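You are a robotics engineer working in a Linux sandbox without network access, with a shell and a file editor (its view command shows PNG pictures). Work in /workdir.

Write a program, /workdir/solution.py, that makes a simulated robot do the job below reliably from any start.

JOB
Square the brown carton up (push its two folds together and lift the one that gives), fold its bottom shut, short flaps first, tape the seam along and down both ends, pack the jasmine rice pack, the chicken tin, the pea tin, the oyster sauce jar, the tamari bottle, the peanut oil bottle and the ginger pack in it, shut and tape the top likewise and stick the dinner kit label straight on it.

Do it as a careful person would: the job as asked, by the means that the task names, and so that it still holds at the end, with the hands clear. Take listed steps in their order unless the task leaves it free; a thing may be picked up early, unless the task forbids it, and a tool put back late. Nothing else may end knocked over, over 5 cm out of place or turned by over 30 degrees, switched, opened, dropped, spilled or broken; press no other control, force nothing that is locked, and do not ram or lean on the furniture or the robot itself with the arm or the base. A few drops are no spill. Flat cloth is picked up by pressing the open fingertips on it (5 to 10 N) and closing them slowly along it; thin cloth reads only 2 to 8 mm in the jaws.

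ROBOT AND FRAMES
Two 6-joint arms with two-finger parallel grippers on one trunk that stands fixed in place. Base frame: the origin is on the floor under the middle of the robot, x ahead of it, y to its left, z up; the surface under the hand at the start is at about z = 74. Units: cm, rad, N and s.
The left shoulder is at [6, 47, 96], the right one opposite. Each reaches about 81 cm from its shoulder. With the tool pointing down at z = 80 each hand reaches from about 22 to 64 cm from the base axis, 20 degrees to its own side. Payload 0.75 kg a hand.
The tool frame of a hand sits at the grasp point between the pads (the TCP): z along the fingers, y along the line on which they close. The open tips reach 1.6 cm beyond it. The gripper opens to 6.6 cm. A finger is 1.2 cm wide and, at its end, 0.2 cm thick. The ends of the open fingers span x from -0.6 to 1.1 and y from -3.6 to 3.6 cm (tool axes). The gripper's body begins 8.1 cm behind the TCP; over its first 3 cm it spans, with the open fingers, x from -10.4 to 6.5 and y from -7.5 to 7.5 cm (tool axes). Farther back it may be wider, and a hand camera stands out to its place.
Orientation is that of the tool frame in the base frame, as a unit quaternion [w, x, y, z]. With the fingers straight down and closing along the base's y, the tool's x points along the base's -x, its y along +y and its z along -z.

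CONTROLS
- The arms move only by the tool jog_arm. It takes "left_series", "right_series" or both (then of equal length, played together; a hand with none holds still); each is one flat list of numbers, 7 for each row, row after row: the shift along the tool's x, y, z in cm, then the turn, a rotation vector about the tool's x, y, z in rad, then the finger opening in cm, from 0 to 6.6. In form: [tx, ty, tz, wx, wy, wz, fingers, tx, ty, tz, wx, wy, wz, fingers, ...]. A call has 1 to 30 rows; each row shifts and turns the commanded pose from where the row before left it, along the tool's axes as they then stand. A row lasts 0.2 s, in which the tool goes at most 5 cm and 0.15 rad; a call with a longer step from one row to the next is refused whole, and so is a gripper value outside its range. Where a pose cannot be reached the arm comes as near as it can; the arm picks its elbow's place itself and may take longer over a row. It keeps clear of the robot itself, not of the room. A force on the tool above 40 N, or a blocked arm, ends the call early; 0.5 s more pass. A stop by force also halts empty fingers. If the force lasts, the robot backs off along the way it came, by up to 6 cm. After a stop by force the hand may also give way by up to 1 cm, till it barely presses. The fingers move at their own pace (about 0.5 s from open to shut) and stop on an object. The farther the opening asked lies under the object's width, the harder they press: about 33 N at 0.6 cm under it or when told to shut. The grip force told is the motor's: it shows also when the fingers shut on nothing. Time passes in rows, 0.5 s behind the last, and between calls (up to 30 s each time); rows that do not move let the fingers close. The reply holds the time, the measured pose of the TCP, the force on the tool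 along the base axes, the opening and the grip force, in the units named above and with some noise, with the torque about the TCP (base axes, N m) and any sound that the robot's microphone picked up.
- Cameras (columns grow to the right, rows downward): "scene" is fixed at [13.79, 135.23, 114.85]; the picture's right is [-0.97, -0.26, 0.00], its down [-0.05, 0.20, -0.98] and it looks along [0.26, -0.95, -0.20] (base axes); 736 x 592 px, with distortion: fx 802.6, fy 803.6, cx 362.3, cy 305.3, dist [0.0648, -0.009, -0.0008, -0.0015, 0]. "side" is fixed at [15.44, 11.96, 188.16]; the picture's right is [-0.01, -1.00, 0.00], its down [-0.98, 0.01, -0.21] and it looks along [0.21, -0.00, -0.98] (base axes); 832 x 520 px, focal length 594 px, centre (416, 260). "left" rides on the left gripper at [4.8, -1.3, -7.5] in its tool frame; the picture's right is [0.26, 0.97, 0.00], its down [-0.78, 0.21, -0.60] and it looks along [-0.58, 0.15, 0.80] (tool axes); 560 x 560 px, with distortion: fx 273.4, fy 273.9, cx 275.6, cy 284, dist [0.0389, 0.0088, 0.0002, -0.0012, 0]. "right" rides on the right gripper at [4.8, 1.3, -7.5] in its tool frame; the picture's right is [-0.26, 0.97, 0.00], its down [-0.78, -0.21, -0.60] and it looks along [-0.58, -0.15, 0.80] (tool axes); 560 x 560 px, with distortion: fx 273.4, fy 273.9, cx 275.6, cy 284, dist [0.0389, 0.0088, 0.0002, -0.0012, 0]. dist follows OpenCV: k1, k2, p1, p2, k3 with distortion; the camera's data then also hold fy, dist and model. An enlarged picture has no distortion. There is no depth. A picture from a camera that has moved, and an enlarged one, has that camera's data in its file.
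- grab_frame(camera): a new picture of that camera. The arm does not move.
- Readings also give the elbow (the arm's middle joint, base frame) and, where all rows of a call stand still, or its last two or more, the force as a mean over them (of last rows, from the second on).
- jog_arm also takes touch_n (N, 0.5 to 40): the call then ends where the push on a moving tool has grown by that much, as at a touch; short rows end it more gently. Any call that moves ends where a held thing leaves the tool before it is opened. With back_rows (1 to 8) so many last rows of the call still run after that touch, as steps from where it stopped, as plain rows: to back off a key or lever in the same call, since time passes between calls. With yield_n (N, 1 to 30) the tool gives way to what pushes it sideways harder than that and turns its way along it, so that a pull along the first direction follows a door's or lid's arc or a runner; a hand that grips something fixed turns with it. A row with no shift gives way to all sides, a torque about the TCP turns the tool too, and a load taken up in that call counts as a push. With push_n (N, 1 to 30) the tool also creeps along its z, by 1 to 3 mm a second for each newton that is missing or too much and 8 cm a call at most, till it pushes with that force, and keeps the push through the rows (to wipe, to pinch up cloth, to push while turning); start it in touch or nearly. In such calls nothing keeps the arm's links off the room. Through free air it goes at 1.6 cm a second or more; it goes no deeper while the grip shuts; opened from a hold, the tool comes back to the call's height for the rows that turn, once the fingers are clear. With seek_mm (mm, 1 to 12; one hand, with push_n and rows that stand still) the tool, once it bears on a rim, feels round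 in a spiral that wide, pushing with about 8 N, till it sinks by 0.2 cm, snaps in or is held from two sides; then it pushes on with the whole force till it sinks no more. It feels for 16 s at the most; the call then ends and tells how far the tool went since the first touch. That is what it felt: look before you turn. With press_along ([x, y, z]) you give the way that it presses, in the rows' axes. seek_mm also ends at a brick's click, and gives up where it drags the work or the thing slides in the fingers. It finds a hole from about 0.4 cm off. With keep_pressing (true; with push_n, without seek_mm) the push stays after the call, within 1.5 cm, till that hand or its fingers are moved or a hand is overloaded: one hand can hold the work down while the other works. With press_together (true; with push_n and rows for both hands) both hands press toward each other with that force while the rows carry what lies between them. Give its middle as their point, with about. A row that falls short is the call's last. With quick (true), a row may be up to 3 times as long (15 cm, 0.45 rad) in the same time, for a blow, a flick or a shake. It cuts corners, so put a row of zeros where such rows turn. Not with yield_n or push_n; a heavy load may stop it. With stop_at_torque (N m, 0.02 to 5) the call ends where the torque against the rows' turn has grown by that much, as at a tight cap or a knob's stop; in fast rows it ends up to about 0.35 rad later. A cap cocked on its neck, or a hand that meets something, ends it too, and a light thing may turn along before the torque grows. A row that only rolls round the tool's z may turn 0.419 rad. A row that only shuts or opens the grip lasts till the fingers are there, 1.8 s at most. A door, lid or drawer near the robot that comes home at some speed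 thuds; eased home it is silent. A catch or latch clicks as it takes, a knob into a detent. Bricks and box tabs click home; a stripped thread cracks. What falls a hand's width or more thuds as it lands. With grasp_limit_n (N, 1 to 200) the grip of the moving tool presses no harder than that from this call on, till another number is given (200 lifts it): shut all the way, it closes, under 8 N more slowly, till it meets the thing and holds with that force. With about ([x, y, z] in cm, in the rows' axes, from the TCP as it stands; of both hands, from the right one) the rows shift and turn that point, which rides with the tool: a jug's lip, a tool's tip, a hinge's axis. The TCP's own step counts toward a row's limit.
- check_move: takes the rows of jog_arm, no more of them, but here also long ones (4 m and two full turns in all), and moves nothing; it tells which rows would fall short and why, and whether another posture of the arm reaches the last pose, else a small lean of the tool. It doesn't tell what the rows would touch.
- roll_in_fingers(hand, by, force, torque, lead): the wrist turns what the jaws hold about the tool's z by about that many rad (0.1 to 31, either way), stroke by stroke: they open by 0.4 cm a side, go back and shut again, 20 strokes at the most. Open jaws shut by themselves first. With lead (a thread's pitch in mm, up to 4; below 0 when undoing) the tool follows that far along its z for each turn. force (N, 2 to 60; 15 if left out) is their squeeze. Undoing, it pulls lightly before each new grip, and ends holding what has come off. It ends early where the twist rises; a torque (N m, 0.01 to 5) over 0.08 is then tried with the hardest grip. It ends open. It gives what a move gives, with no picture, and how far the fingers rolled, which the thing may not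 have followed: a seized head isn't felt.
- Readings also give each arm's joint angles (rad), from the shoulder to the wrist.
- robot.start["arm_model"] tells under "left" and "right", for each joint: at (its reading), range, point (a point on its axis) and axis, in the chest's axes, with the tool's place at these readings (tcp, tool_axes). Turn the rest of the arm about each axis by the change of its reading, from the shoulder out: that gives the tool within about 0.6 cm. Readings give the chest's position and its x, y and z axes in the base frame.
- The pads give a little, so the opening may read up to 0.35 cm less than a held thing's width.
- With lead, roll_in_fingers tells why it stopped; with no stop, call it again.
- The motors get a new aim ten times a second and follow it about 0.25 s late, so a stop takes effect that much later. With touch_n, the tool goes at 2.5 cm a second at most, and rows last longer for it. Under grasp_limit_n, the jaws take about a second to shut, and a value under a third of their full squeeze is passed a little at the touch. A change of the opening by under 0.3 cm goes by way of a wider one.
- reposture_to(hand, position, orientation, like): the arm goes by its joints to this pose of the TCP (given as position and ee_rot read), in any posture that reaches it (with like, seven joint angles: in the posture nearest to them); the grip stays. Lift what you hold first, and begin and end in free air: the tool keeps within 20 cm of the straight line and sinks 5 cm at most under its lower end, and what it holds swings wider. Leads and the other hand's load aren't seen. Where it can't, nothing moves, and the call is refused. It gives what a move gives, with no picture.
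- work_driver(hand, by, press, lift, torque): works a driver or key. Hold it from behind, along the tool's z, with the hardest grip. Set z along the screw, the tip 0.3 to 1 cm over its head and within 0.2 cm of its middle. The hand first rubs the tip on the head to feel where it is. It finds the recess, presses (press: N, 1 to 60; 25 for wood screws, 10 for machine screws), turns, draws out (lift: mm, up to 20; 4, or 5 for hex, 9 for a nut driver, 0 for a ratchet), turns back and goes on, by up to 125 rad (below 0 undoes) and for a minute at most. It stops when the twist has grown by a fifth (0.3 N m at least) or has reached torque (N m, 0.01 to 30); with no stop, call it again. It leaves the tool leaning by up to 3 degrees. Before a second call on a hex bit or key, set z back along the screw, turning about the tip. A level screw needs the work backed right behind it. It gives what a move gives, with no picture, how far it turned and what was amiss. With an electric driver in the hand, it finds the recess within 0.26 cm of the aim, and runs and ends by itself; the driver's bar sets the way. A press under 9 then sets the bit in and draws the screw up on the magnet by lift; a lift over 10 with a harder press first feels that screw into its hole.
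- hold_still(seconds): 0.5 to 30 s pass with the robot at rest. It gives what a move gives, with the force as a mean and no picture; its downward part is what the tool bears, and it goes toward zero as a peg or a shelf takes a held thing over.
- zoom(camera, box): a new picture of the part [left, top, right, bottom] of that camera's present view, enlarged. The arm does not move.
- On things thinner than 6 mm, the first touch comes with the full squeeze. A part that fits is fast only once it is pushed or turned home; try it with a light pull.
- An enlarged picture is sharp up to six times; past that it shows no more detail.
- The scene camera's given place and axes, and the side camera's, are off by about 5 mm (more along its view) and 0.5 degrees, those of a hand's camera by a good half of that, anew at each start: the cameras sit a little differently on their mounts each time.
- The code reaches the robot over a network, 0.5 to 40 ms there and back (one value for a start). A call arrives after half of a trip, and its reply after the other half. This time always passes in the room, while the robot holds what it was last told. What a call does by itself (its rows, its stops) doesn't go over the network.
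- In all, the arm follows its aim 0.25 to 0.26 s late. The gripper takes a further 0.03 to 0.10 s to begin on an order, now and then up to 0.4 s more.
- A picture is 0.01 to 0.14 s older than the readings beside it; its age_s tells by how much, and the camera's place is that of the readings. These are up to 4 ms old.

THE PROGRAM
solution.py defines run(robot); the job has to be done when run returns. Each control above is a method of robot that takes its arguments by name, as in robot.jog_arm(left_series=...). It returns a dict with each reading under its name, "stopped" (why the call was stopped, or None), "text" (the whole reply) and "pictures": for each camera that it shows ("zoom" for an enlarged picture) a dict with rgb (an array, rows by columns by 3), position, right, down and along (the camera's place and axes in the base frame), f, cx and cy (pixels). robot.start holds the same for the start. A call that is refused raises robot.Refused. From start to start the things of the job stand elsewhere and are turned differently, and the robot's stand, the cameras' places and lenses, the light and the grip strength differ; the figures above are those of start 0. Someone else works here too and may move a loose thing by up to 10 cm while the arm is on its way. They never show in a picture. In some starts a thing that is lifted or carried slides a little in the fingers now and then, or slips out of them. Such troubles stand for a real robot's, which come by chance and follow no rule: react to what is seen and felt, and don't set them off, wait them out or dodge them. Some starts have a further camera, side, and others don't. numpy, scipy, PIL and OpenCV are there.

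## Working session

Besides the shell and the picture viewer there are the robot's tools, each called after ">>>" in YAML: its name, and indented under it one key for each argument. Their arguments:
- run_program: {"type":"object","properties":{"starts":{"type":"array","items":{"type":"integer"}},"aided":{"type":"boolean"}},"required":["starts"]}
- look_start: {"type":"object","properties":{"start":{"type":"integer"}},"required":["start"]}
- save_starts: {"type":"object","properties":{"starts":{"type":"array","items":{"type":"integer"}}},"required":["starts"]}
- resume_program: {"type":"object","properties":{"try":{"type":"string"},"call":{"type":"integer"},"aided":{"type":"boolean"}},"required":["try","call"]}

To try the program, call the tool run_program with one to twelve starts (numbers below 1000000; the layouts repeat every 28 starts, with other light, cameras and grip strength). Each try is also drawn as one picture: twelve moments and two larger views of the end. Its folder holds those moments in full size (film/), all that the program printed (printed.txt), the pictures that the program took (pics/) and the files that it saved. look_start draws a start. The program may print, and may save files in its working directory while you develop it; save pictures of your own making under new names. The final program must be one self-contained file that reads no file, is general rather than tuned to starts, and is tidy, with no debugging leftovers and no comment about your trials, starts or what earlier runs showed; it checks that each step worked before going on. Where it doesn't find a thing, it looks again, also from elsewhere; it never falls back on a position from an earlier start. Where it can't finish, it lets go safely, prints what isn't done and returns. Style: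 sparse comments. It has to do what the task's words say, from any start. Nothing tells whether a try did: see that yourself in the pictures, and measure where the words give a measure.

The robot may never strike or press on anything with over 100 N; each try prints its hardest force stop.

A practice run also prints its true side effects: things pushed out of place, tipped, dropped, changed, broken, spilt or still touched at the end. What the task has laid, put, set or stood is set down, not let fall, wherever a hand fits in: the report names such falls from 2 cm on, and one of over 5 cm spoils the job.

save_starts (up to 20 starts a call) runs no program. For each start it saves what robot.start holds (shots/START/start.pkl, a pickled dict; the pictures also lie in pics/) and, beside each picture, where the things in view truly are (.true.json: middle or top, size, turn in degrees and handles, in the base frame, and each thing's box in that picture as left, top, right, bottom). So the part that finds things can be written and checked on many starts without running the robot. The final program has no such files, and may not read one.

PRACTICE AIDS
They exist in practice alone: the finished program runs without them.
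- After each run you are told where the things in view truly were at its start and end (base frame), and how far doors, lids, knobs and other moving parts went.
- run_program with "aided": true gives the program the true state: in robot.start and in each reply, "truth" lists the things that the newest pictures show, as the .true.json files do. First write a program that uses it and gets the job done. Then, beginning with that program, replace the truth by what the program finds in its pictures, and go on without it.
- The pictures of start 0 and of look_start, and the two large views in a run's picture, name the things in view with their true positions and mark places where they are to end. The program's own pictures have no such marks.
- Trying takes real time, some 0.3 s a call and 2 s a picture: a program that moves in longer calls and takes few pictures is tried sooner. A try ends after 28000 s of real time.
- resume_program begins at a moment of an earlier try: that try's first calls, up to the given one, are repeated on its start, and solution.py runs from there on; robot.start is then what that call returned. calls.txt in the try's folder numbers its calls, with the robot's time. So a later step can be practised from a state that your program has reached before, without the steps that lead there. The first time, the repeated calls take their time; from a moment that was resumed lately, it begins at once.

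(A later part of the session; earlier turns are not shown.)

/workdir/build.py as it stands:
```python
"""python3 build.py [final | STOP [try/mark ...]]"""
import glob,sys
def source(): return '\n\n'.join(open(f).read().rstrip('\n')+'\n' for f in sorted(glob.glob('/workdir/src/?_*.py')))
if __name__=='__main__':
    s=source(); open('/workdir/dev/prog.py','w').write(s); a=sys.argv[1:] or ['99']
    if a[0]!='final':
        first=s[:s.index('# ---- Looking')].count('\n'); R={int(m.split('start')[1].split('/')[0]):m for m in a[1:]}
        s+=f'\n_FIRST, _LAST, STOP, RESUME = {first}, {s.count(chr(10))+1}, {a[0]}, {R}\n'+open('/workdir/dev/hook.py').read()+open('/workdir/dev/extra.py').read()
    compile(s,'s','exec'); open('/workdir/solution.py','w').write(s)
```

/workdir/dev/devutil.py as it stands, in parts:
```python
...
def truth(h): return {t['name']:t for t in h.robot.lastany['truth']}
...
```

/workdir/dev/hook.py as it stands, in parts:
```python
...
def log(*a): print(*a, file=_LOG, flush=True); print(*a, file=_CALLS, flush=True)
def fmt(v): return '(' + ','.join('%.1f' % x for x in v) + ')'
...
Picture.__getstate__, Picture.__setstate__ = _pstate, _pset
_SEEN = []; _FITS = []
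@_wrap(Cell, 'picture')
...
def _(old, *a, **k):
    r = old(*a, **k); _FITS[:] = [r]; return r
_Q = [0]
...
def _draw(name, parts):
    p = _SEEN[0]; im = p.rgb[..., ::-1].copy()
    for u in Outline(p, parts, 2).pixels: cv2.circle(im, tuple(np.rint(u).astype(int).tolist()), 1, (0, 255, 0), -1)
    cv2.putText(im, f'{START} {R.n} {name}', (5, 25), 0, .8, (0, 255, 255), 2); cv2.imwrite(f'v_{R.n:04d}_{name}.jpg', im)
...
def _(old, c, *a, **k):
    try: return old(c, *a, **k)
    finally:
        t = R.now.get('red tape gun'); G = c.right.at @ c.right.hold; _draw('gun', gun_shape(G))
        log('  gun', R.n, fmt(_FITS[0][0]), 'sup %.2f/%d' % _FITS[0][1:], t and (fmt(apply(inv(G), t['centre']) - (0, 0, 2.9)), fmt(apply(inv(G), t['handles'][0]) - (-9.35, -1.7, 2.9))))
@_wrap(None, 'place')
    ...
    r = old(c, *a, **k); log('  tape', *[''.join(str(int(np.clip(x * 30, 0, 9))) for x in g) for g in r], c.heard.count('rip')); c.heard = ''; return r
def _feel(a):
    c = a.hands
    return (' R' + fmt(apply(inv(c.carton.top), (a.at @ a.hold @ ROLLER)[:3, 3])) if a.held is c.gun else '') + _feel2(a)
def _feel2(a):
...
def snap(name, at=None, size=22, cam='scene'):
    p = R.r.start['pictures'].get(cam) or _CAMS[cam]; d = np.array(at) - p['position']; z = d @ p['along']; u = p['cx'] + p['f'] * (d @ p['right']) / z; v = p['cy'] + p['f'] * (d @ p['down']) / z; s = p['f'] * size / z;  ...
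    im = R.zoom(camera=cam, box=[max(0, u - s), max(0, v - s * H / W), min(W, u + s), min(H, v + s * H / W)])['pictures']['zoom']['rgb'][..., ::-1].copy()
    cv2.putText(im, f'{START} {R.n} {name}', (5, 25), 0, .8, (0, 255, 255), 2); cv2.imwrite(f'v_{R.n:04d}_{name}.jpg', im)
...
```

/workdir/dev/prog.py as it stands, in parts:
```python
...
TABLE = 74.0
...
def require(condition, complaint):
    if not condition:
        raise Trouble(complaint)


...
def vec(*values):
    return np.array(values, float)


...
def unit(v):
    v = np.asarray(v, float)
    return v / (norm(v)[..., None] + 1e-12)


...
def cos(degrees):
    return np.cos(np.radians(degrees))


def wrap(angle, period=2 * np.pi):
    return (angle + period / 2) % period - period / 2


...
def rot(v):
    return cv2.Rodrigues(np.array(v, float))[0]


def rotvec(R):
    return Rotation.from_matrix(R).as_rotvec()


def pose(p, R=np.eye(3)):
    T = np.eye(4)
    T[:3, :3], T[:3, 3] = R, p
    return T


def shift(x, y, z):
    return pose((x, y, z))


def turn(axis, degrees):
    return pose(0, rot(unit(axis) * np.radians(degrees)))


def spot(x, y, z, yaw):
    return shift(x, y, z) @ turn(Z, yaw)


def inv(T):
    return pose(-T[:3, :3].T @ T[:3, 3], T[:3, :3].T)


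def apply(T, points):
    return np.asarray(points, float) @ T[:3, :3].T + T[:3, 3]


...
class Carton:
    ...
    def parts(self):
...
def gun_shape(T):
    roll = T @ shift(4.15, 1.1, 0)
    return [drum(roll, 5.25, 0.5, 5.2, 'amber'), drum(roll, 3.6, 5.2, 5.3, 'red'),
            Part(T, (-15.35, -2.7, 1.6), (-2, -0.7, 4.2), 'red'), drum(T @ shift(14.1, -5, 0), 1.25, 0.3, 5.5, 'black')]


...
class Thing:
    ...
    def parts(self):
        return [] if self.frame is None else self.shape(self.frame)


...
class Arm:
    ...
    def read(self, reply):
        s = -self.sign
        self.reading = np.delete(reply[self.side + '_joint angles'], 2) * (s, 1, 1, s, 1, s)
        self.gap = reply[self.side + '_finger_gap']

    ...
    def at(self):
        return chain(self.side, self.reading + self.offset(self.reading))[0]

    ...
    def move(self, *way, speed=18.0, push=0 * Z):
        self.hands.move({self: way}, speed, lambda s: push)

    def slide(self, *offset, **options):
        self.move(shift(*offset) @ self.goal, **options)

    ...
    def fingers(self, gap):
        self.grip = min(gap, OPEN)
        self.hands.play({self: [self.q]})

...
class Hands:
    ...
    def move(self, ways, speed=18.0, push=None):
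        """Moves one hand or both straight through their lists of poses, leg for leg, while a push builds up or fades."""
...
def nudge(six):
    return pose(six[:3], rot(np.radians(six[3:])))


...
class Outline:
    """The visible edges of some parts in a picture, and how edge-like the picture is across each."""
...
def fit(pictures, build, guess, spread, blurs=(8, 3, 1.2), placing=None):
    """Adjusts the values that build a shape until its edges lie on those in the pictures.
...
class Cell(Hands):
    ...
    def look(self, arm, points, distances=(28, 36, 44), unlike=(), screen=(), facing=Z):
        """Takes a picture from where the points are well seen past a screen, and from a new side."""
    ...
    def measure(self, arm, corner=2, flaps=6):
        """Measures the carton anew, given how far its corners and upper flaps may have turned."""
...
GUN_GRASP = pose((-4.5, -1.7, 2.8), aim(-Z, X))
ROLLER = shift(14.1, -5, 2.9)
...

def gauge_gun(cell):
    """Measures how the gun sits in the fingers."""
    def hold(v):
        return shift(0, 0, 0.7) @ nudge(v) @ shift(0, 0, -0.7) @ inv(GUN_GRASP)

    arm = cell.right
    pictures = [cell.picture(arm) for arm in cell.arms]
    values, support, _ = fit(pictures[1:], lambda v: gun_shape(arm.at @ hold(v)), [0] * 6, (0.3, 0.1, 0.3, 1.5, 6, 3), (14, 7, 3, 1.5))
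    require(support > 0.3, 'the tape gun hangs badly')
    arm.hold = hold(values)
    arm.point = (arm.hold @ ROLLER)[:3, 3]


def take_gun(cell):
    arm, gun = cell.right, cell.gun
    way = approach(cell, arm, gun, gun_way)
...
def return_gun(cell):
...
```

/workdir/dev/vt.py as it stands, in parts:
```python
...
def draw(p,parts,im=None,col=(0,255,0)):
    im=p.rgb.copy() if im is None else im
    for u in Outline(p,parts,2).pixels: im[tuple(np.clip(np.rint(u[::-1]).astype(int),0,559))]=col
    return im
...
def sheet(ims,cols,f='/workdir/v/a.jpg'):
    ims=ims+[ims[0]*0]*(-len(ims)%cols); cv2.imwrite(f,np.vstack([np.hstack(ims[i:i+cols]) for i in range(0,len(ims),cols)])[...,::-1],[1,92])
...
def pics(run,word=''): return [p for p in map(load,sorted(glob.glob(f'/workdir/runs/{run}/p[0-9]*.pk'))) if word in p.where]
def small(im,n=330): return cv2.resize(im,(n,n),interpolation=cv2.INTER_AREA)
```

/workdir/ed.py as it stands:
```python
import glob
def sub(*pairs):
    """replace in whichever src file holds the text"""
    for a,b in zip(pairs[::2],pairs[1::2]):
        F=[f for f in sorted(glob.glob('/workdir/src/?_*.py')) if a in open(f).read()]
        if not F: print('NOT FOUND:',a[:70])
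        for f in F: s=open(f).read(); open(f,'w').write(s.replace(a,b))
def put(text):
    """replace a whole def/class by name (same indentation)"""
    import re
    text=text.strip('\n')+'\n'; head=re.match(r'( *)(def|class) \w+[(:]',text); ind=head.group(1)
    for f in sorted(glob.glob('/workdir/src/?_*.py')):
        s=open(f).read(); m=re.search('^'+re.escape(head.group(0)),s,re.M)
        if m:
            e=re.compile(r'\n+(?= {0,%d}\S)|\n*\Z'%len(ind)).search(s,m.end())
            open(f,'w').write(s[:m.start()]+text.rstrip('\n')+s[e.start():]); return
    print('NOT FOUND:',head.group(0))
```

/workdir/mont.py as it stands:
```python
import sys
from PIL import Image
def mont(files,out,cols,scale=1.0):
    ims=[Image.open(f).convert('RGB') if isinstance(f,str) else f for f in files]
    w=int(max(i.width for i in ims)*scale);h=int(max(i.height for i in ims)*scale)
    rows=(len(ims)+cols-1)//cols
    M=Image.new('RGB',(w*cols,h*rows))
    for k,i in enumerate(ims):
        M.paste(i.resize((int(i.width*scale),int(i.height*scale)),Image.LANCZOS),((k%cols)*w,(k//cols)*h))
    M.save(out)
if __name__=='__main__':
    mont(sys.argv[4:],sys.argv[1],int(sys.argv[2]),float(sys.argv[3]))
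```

View /workdir/v/a.jpg

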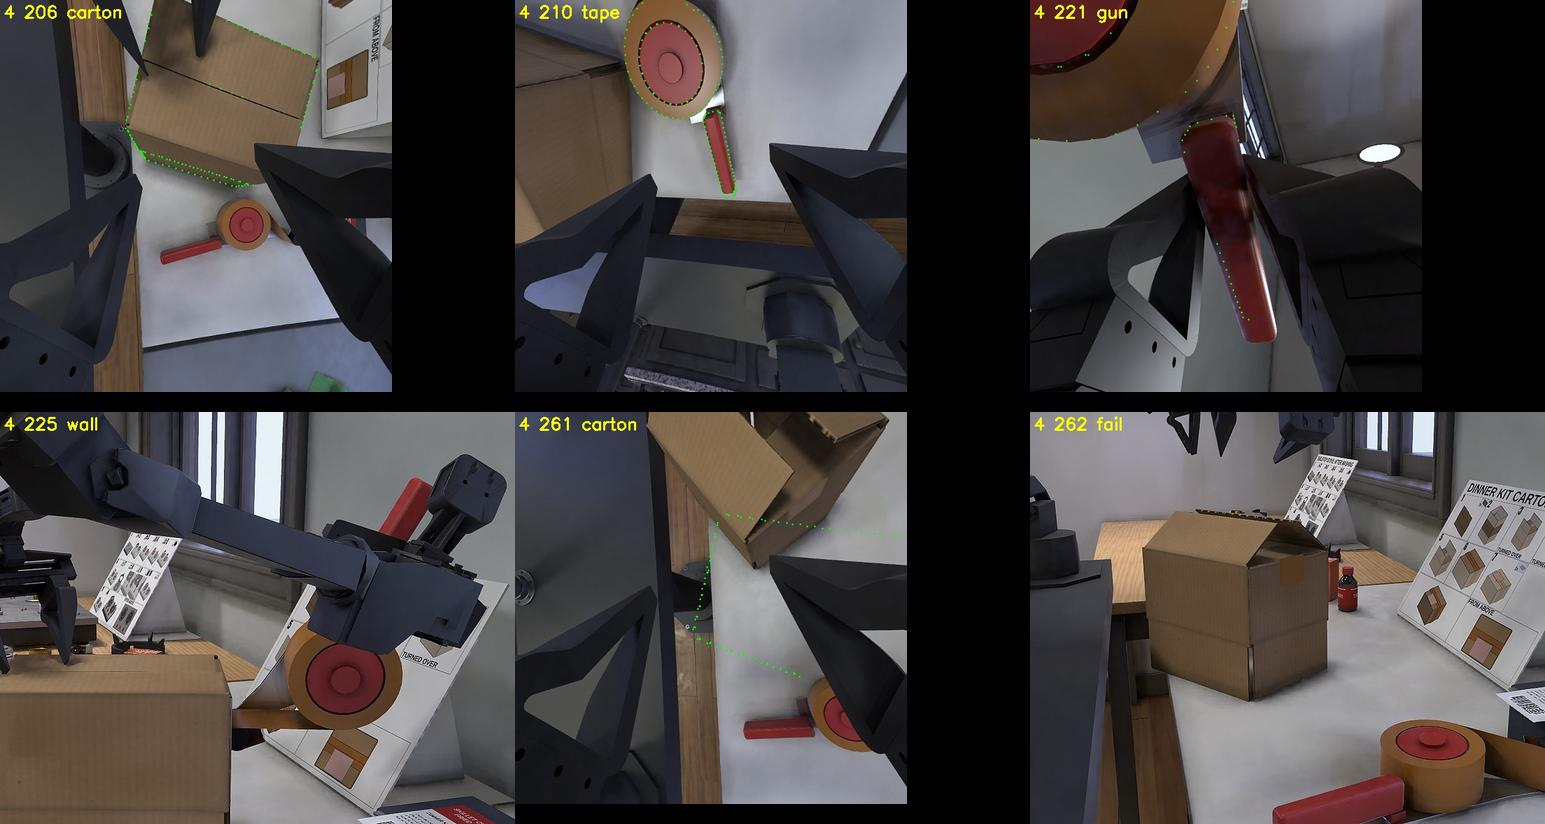

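```bash
cd /workdir/dev; python3 - <<'E'
from vt import *
P=pics('067_start4','gauge'); arm=P[1].arm; c=arm.hands
def hold(v): return shift(0,0,.7)@nudge(v)@shift(0,0,-.7)@inv(GUN_GRASP)
t=P[1].truth['red tape gun']; print(t)
G=arm.at@hold(vec(.4,.1,0,.6,-9,1.9))
ims=[draw(p,gun_shape(G)+c.carton.parts()) for p in P]
ims=[cv2.resize(np.where(p.clear[...,None]>0,i,i//2+40).astype(np.uint8),None,fx=1.3,fy=1.3) for i,p in zip(ims,P)]
sheet(ims,2)
E
```

```text
{'name': 'red tape gun', 'centre': [59.8, -12.9, 110.1], 'size': [30.7, 12.5, 5.8], 'yaw': 118.0, 'tilt': 100, 'foot_top_z': [93.6, 126.6], 'handles': [[59.3, -14.5, 119.5]]}
```

View /workdir/v/a.jpg

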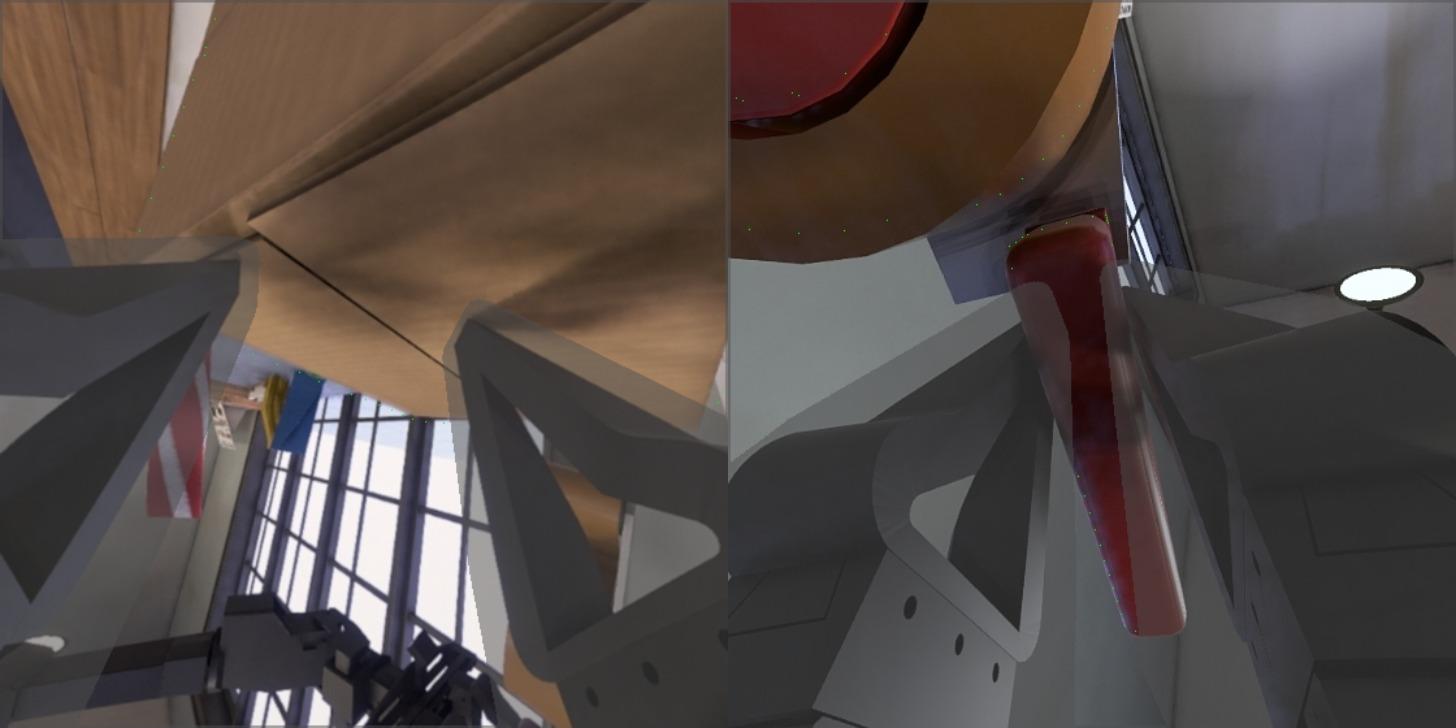

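```bash
cd /workdir/dev; cat > g1.py <<'E'
from vt import *
def hold(v,G): return shift(0,0,.7)@nudge(v)@shift(0,0,-.7)@inv(G)
ims=[]
for r in sys.argv[1:]:
 for d in sorted(glob.glob(f'/workdir/runs/{r}*')):
  r=d.split('/')[-1]
  for p in pics(r,'gauge'):
    if p.arm.side=='left': continue
    arm=p.arm; t=p.truth['red tape gun']; p.clear[2:-2,2:-2]=1; old=int(r[:3])<67
    R=[fit([p],lambda v:gun_shape(arm.at@hold(v,GUN_GRASP)),(0,0,-.4,0,a,0),(.4,.1,.6,1.5,6,3),(20,10,5,2)) for a in ((-30,-42,-54) if old else (0,-10,-20))]
    v,s,n=max(R,key=lambda r:r[1]); G=arm.at@hold(v,GUN_GRASP)
    print(r,v,[(round(x[0][4]),round(float(x[1]),2)) for x in R],n,apply(inv(G),t['centre'])-(0,0,2.9),apply(inv(G),t['handles'][0])-(-9.35,-1.7,2.9),t['tilt'],'%.0f'%np.degrees(np.arccos(G[2,2])))
    im=p.rgb.copy()
    for u in Outline(p,gun_shape(G),2).pixels: cv2.circle(im,tuple(np.rint(u).astype(int).tolist()),2,(0,255,0),-1)
    ims.append(small(im,400))
sheet(ims,min(4,len(ims)))
E
python3 g1.py 067 064 065
```

```text
067_start4 [ 0.2   0.06 -0.2   0.14 -8.66  1.93] [(-6, 0.46), (-7, 0.47), (-9, 0.49)] 93 [0.45 0.52 0.72] [0.43 0.38 0.89] 100 99
064_start0 [  0.46   0.1    0.24   0.37 -52.87   1.27] [(-39, 0.37), (-51, 0.6), (-53, 0.63)] 85 [ 0.64  0.35 -0.08] [0.63 0.16 0.  ] 107 106
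064_start14 [  0.52   0.03   0.26  -0.25 -51.     1.76] [(-38, 0.43), (-49, 0.62), (-51, 0.64)] 72 [ 0.57 -0.09  0.74] [ 0.62 -0.39  0.66] 104 104
064_start16 [  0.53   0.05   0.49   0.06 -54.9    1.24] [(-35, 0.29), (-48, 0.43), (-55, 0.57)] 78 [ 0.37  0.87 -0.53] [ 0.41  0.56 -0.52] 108 108
064_start2 [  0.37  -0.01   0.23   0.17 -54.38   1.05] [(-43, 0.49), (-51, 0.64), (-54, 0.65)] 71 [0.12 0.22 0.08] [ 0.11 -0.02  0.1 ] 106 107
064_start21 [  0.22   0.06   0.3   -0.2  -43.43  -0.19] [(-38, 0.52), (-43, 0.63), (-44, 0.61)] 76 [0.05 0.03 1.01] [ 0.11 -0.01  0.41] 93 96
064_start4 [  0.19   0.14  -0.03   0.46 -30.82  -0.04] [(-31, 0.58), (-35, 0.51), (-45, 0.46)] 84 [0.82 0.71 0.56] [0.77 0.69 0.09] 82 84
064_start5 [  0.38   0.05   0.13   0.58 -38.42   0.23] [(-29, 0.55), (-38, 0.56), (-53, 0.28)] 78 [ 0.06 -0.12  0.16] [ 0.14 -0.2  -0.75] 85 91
065_start4 [  0.05   0.14  -0.08   0.52 -29.5   -0.  ] [(-30, 0.57), (-34, 0.53), (-44, 0.44)] 85 [0.75 0.71 0.54] [0.76 0.73 0.07] 80 83
```

View /workdir/v/a.jpg

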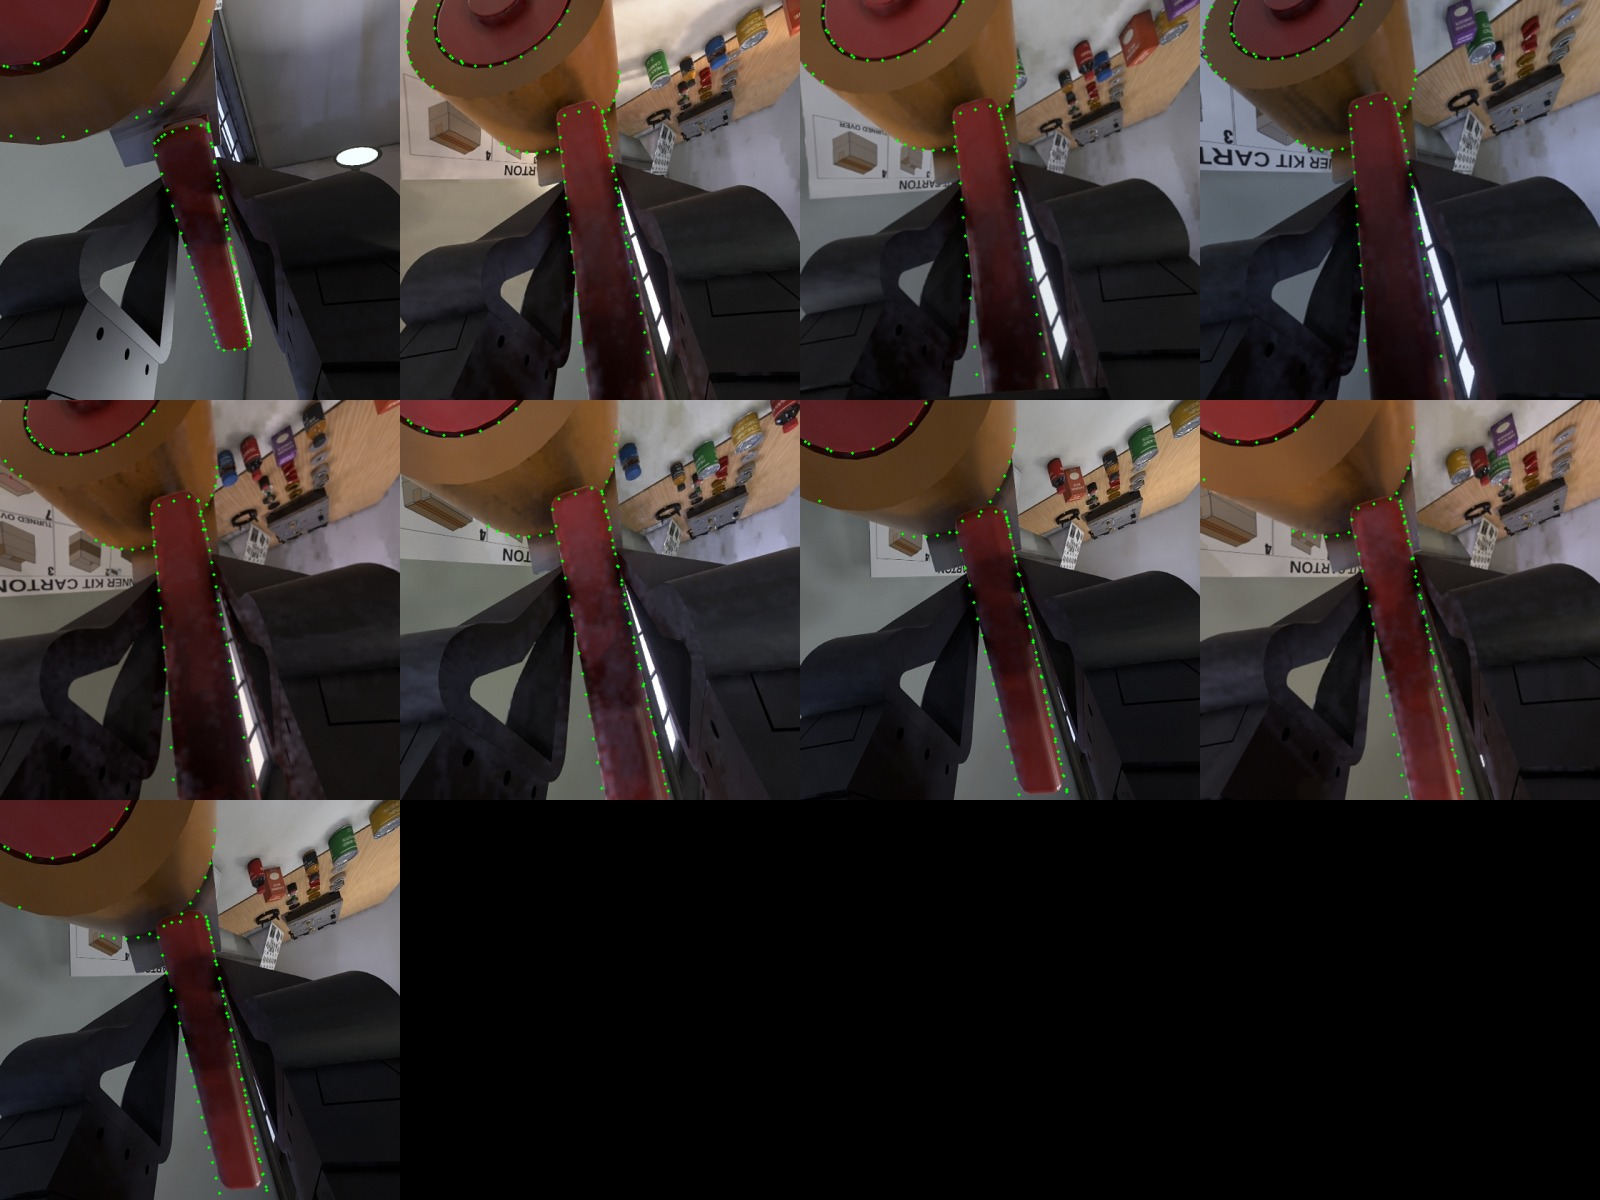

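```bash
cd /workdir; python3 - <<'E'
from ed import *
put('''
def gauge_gun(cell):
    """Measures how the gun sits in the fingers."""
    def hold(v):
        return shift(0, 0, 0.7) @ nudge(v) @ shift(0, 0, -0.7) @ inv(GUN_GRASP)

    arm = cell.right
    picture = cell.picture(arm)
    picture.clear[2:-2, 2:-2] = 1
    values, support, _ = max((fit([picture], lambda v: gun_shape(arm.at @ hold(v)), (0, 0, 0, 0, swing, 0), (0.6, 0.1, 0.5, 1.5, 6, 3),
                                  (20, 10, 5, 2)) for swing in range(-30, 7, 6)), key=lambda result: result[1])
    require(support > 0.3, 'the tape gun sits badly in the fingers')
    arm.hold = hold(values)
    arm.point = (arm.hold @ ROLLER)[:3, 3]
''')
s=open('/workdir/dev/hook.py').read()
s=s.replace('''    c = a.hands
    return (' R' + fmt(apply(inv(c.carton.top), (a.at @ a.hold @ ROLLER)[:3, 3])) if''','''    c = a.hands
    return (' R' + fmt(apply(inv(c.carton.top), (a.at @ a.hold @ ROLLER)[:3, 3])) + _roller(a) if''')
s=s.replace('''def _feel(a):''','''def _roller(a):
    t, b = R.now.get('red tape gun'), R.now.get('brown carton'); G = a.at @ a.hold; c = a.hands.carton
    if not t or not b: return ''
    u, v = unit(apply(G, (0, 0, 2.9)) - apply(G, (-9.35, -1.7, 2.9))), unit(np.array(t['centre']) - t['handles'][0]); Q = rot(np.cross(u, v)) @ G[:3, :3]
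    yaw = c.yaw + wrap(b['yaw'] - c.yaw, 180); side = np.sign(apply(inv(c.frame), b['centre'])[1]); T = spot(*b['centre'], yaw) @ shift(-8 * side * cos(c.corner), -8.16 * side, 5.6)
    return 'T' + fmt(apply(inv(T), t['centre'] + Q @ (14.1, -5, 0))) + 't%d' % t['tilt']
def _feel(a):''')
s=s.replace("log('  gun', R.n, fmt(_FITS[0][0]), 'sup %.2f/%d' % _FITS[0][1:],","H = c.right.hold @ GUN_GRASP; log('  gun', R.n, fmt(H[:3, 3]), fmt(np.degrees(rotvec(H[:3, :3]))), 'sup %.2f' % max(f[1] for f in _ALL[-7:]),")
s=s.replace("_FITS[:] = [r]; return r","_FITS[:] = [r]; _ALL.append(r); return r").replace("_SEEN = []; _FITS = []","_SEEN = []; _FITS = []; _ALL = []")
open('/workdir/dev/hook.py','w').write(s)
E
cat > dev/extra.py <<'E'
def tape(cell):
    def roller(x, z, angle, y=0, skew=0):
        return top @ pose((x, y, z), rot(Z*np.radians(skew)) @ np.column_stack([-Z, X, -Y])) @ turn(Z, angle) @ inv(right.hold @ ROLLER)
    def roll(push, *steps, speed=4):
        right.move(*[roller(*step) for step in steps], speed=speed, push=top[:3, :3] @ push)
    left, right = cell.arms
    cell.measure(right, 3, 1)
    top = cell.carton.top
    take_gun(cell)
    right.slide(0, 0, top[2, 3] - TABLE - 2)
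    roll(0 * X, (12, 4, -10), speed=15)
    gauge_gun(cell); snap('a', (45, -5, 95), 30)
    roll(0 * X, (14.2, 3, -30), (14.2, -4.5, -30), speed=8)
    cell.heard = ''
    for y in (2.6, 2.1, 1.6, 1.1, .6, 0):
        roll(0 * X, (13, -4.5, -30, y))
        roll(-5 * X, (11.5, -4.5, -32, y))
        roll(-5 * X, (11.5, -0.8, -32, y))
        roll(0 * X, (13, -0.8, -30, y))
        if cell.heard: break
    roll(0 * X, (12.5, 2.6, -25), (7.5, 2.6, 0), (7.5, 2, 0))
    for f, x in ((2, 4), (4, 0)):
        roll(-f * Z, (x + 3.3, 1.8, 0)); roll(-f * Z, (x, 1.8, 0))
    roll(0 * X, (0, 5, 0), (6, 7, 0, -15), speed=10)
    right.slide(0, -10, 0)
    return_gun(cell)
    for f in (Z, top[:3, 0]):
        cell.look(right, apply(top, [(0, 0, 0), (11.5, 0, -5), (11.5, 0, 0)]), (24, 32), facing=f); _draw('t', cell.carton.parts()[:1])
    raise Exception('stop')
E
cat > mv.sh <<'E'
#!/bin/bash
d=${1:-$(ls -d /workdir/runs/* | tail -1)}; cut -c1-240 $d/moves.txt | sed 's/roll:[0-9]*//; s/ *S=[0-9].*C(/ C(/; s/^\([0-9]*\) [0-9.]* /\1 /; s/ t90$//'
E
chmod +x mv.sh; python3 build.py 8 064_start4/m7
```

```text
(no output)
```

>>> resume_program:
  try: "064_start4"
  call: 203
  aided: true

```text
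start 4: the program ran to its end; ended at 430 s after 52 calls; force stops 1, the hardest at 40 N; side effects: kit carton back bottom is still touched; kit carton front bottom is still touched; kit gun is still touched; picture: runs/068_start4/film.png
truly, at the start (base frame, cm): brown carton middle [44.7, 13.0, 74.2], turned -90.0 degrees; jasmine rice pack middle [61.6, 50.4, 78.4], turned -43.0 degrees; brown carton inside top [39.7, 13.0, 82.3], turned -90.0 degrees; chicken tin middle [53.0, 29.6, 77.0], turned -158.0 degrees; pea tin middle [35.5, 29.0, 77.7], turned -3.0 degrees; oyster sauce jar middle [32.7, 40.2, 77.3], turned 85.0 degrees; tamari bottle middle [63.8, 40.1, 78.5], turned 74.0 degrees; peanut oil bottle middle [62.8, 27.7, 78.0], turned 22.0 degrees; ginger pack middle [29.8, 46.9, 77.0], turned 35.0 degrees; dinner kit label middle [66.7, -26.0, 81.5], turned -90.0 degrees; brown carton back bottom flap middle [35.1, -3.0, 75.1], turned to 0.0 degrees (shut 90.0, open 0.0); brown carton right bottom flap middle [35.5, -6.0, 74.5], turned to -0.0 degrees (shut 90.0, open 0.0); brown carton front bottom flap middle [35.1, 13.0, 74.2], turned to 0.0 degrees (shut 90.0, open 0.0); brown carton left bottom flap middle [35.5, 16.0, 74.8], turned to 0.0 degrees (shut 90.0, open 0.0); brown carton back wall middle [44.7, -3.0, 75.1], turned to 178.0 degrees (shut 90.0, open 0.0); brown carton right wall middle [44.7, -6.0, 74.5], turned to 2.0 degrees (shut 90.0, open 0.0)
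truly, at the end (base frame, cm): brown carton middle [43.9, 0.7, 87.6], turned 161.0 degrees; jasmine rice pack middle [61.6, 50.4, 78.4], turned -43.0 degrees; brown carton inside top [41.2, -7.1, 92.6], turned 161.0 degrees; chicken tin middle [33.9, 53.8, 77.0], turned -129.0 degrees; pea tin middle [42.7, 53.8, 77.7], turned 36.0 degrees; oyster sauce jar middle [32.7, 40.2, 77.3], turned 85.0 degrees; tamari bottle middle [63.8, 40.1, 78.5], turned 74.0 degrees; peanut oil bottle middle [50.3, 54.0, 78.0], turned 54.0 degrees; ginger pack middle [29.8, 46.9, 77.0], turned 35.0 degrees; dinner kit label middle [66.7, -26.0, 81.5], turned -90.0 degrees; brown carton right bottom flap middle [34.8, -4.7, 92.6], turned to 92.6 degrees (shut 90.0, open 0.0); brown carton right wall middle [30.9, -3.5, 87.6], turned to 91.9 degrees (shut 90.0, open 0.0); brown carton front bottom flap middle [42.6, -3.2, 93.2], turned to 90.2 degrees (shut 90.0, open 0.0); red tape gun middle [61.2, -35.3, 96.0], turned 20.0 degrees; brown carton back bottom flap middle [40.4, -11.1, 93.2], turned to 90.1 degrees (shut 90.0, open 0.0); brown carton back wall middle [39.1, -15.0, 87.6], turned to 88.1 degrees (shut 90.0, open 0.0)
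truly, parts that move: brown carton back bottom flap turns from 90 (shut) to 0 (open) degrees: 0 at the start, 0 to 90.3 on the way, 90.1 at the end; brown carton right bottom flap turns from 90 (shut) to 0 (open) degrees: -0 at the start, -0 to 92.6 on the way, 92.6 at the end; brown carton front bottom flap turns from 90 (shut) to 0 (open) degrees: 0 at the start, 0 to 90.4 on the way, 90.2 at the end; brown carton left bottom flap turns from 90 (shut) to 0 (open) degrees: 0 at the start, 0 to 90.6 on the way, 90.6 at the end; brown carton back wall turns from 90 (shut) to 0 (open) degrees: 178 at the start, 88.1 to 178 on the way, 88.1 at the end; brown carton right wall turns from 90 (shut) to 0 (open) degrees: 2 at the start, 2 to 92 on the way, 91.9 at the end
stopped in row 3 (right hand): the force on the tool passed its limit at 40 N (the readings are from after the stop); the commanded pose is now the measured one
```

```bash
cd /workdir; ./mv.sh | sed 's/ C(.*//' | sed -n '7,60p'; d=$(ls -d runs/* | tail -1); python3 mont.py v/a.jpg 2 0.7 $d/v_*_t.jpg
```

```text
213 take_gun:1511 | r (41.5,-30.8,76.5) e(-0.2,-0.2,-0.3) F[-2, -3, 3] g2.23
214 take_gun:1514 | r (56.6,-33.3,95.3) e(-0.5,0.3,1.2) F[-15, 1, 3] g2.4 R(25.5,-19.9,-16.6)T(22.6,-17.9,-17.3)t100
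215 take_gun:1516 | r (57.1,-33.9,102.2) e(-0.0,-0.3,0.1) F[0, 0, -8] g2.29 R(26.6,-20.4,-9.6)T(24.8,-18.2,-10.5)t100
216  | r (57.0,-33.9,119.2) e(-0.1,-0.3,-0.1) F[0, -1, -10] g2.29 R(26.6,-20.6,7.4)T(24.4,-18.3,6.6)t99
217  | r (58.7,-12.3,115.6) e(-0.4,0.0,0.6) F[-13, -5, -6] g2.17 R(11.9,-0.0,4.6)T(11.5,2.4,3.9)t100
 gun 219 (0.6,0.0,0.0) (-0.1,0.7,2.4) sup 0.58 ('(0.2,0.6,0.2)', '(0.4,0.3,1.8)')
221  | r (66.4,-15.0,104.5) e(-0.4,-0.1,0.9) F[3, 1, -1] g2.17 R(14.1,-0.1,-3.8)T(14.7,2.5,-4.5)t100
222  | r (66.2,-12.1,104.5) e(-0.3,0.0,0.8) F[-17, -6, -4] g2.17 R(13.0,2.6,-3.8)T(13.5,5.4,-4.4)t100
223  | r (65.1,-11.8,102.8) e(-0.4,-0.0,-0.4) F[23, 4, -7] g2.22 R(11.1,2.3,-4.8)T(12.6,5.1,-6.3)t100 P5-0.5
224  | r (65.0,-11.6,106.4) e(-0.6,0.2,-0.5) F[3, -4, -10] g2.22 R(10.9,2.2,-1.3)T(12.5,5.1,-2.9)t100 P5-0.7
225  | r (66.2,-12.0,108.2) e(-0.3,0.0,0.9) F[-18, -5, -5] g2.19 R(12.8,2.6,0.0)T(14.0,5.3,-1.3)t100
226  | r (66.1,-12.6,104.5) e(-0.2,-0.1,0.8) F[3, 1, 0] g2.18 R(13.0,2.1,-3.8)T(13.6,5.0,-5.4)t100
227  | r (65.1,-12.6,102.7) e(-0.3,-0.4,-0.5) F[23, 4, -6] g2.22 R(11.3,1.6,-4.9)T(12.5,4.4,-7.2)t100 P5-0.3
228  | r (64.8,-12.3,106.4) e(-0.6,-0.0,-0.5) F[5, -1, -10] g2.22 R(11.0,1.7,-1.3)T(12.7,4.7,-3.7)t100 P5-0.2
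229  | r (66.0,-12.6,108.0) e(-0.3,-0.1,0.7) F[-18, -6, -4] g2.22 R(12.8,2.1,-0.1)T(14.6,4.9,-2.5)t100
230  | r (65.9,-13.1,104.6) e(-0.3,-0.1,0.9) F[2, 1, 0] g2.22 R(13.0,1.6,-3.7)T(14.7,4.5,-6.2)t100
231  | r (64.7,-12.7,102.8) e(-0.6,0.0,-0.4) F[23, 4, -7] g2.26 R(11.0,1.3,-4.9)T(12.6,4.3,-7.4)t100 P5-0.1
232  | r (64.7,-12.6,106.4) e(-0.5,0.1,-0.5) F[2, -2, -10] g2.27 R(10.8,1.2,-1.2)T(12.6,4.2,-3.8)t100 P5-1.4
233  | r (65.9,-13.1,108.3) e(-0.3,-0.1,1.0) F[-18, -5, -5] g2.24 R(12.8,1.6,0.1)T(14.4,4.5,-2.3)t100
234  | r (65.8,-13.6,104.4) e(-0.2,-0.1,0.8) F[3, 2, -1] g2.23 R(13.1,1.0,-3.9)T(14.8,4.0,-6.3)t100
235  | r (64.6,-13.3,102.8) e(-0.5,-0.1,-0.4) F[22, 4, -7] g2.24 R(11.1,0.7,-4.9)T(12.6,3.6,-7.2)t100 P5-0.2
236  | r (64.5,-13.1,106.5) e(-0.6,0.1,-0.4) F[3, -1, -11] g2.25 R(10.8,0.7,-1.1)T(12.7,3.6,-3.7)t100 P5-1.1
237  | r (65.7,-13.8,108.1) e(-0.3,-0.3,0.8) F[-15, -5, -4] g2.26 R(12.9,0.9,-0.1)T(14.6,3.8,-2.4)t100
238  | r (65.4,-14.1,104.0) e(-0.4,-0.1,0.4) F[-10, -2, -2] g2.26 R(12.7,0.4,-4.2)T(14.6,3.1,-6.7)t100
239  | r (64.2,-13.7,102.9) e(-0.7,-0.0,-0.3) F[22, 4, -7] g2.27 R(10.9,0.1,-4.8)T(12.7,2.9,-7.4)t100 P5-0.8
240  | r (64.3,-13.5,106.3) e(-0.6,0.1,-0.6) F[2, -1, -11] g2.27 R(10.7,0.2,-1.3)T(12.6,3.2,-3.9)t100 P5-1.2
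241  | r (65.7,-14.3,108.2) e(-0.2,-0.3,0.9) F[-18, -5, -5] g2.24 R(13.1,0.4,0.0)T(14.9,3.3,-2.6)t100
242  | r (65.5,-14.7,104.4) e(-0.2,-0.2,0.8) F[4, 2, -1] g2.24 R(13.1,-0.1,-3.9)T(14.8,2.9,-6.3)t100
243  | r (64.2,-14.2,102.8) e(-0.5,-0.0,-0.4) F[17, 3, -7] g2.23 R(11.0,-0.3,-4.9)T(12.7,2.8,-7.3)t101 P5-0.4
244  | r (64.1,-14.1,106.4) e(-0.7,0.1,-0.5) F[4, -1, -10] g2.27 R(10.8,-0.4,-1.3)T(12.7,2.7,-4.0)t100 P5-1.0
245  | r (65.4,-14.7,108.2) e(-0.2,-0.2,0.8) F[-16, -4, -5] g2.26 R(13.0,-0.2,-0.0)T(14.9,2.8,-2.6)t100
246  | r (51.6,-10.1,115.3) e(-0.1,-0.2,0.9) F[10, 4, 2] g2.16 R(7.6,0.1,2.9)T(9.1,3.2,1.7)t102
247  | r (51.5,-10.2,115.3) e(-0.1,-0.3,1.2) F[9, 3, 4] g2.16 R(7.6,0.1,2.9)T(8.9,3.0,1.7)t102 P2+1.4
248  | r (48.3,-9.2,115.2) e(-0.2,-0.3,1.1) F[10, 3, 3] g2.16 R(4.4,0.0,2.8)T(5.8,3.0,1.6)t102 P2+1.0
249  | r (47.6,-9.0,115.2) e(-0.2,-0.4,1.1) F[7, 2, 7] g2.16 R(3.8,-0.0,2.8)T(5.3,3.1,1.6)t102 P4+0.5
250  | r (44.6,-8.0,115.2) e(-0.0,-0.4,1.1) F[9, 3, 8] g2.16 R(0.7,-0.0,2.8)T(2.3,3.0,1.5)t102 P4-0.1
251  | r (45.6,-23.8,119.1) e(0.0,-0.1,-0.3) F[7, 2, -4] g2.16 R(6.0,-15.1,6.7)T(7.4,-12.0,5.3)t101
252  | r (45.5,-33.5,119.4) e(-0.2,0.2,0.1) F[-9, 2, -8] g2.16 R(9.1,-24.3,7.0)T(10.5,-21.2,5.7)t101
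253 return_gun:1522 | r (57.2,-34.0,101.6) e(0.1,-0.3,4.4) F[-5, -5, 23] g2.16 R(26.9,-19.7,-10.7)T(27.8,-17.5,-12.0)t100
  !! 254 stopped in row 3 (right hand): the force on the tool passed its limit at 40 N (the readings are from after the stop); the commanded pose is now the measured one
254 return_gun:1523 | r (57.3,-34.4,101.5) e(0.0,0.0,0.0) F[-2, 0, 2] g2.28 R(27.8,-19.2,-10.7)T(27.7,-17.6,-11.9)t102
FAIL 7 tape the bottom Trouble('stopped in row 3 (right hand): the force on the tool passed its limit at 40 N (the readings are from after the stop); the commanded pose is now the measured one') [('return_gun', 1523), ('move', 481), ('move'Traceback (most recent call last):
  File "/workdir/mont.py", line 12, in <module>
    mont(sys.argv[4:],sys.argv[1],int(sys.argv[2]),float(sys.argv[3]))
    ~~~~^^^^^^^^^^^^^^^^^^^^^^^^^^^^^^^^^^^^^^^^^^^^^^^^^^^^^^^^^^^^^^
  File "/workdir/mont.py", line 4, in mont
    ims=[Image.open(f).convert('RGB') if isinstance(f,str) else f for f in files]
         ~~~~~~~~~~^^^
    fp = builtins.open(filename, "rb")
FileNotFoundError: [Errno 2] No such file or directory: 'runs/068_start4/v_*_t.jpg'
```

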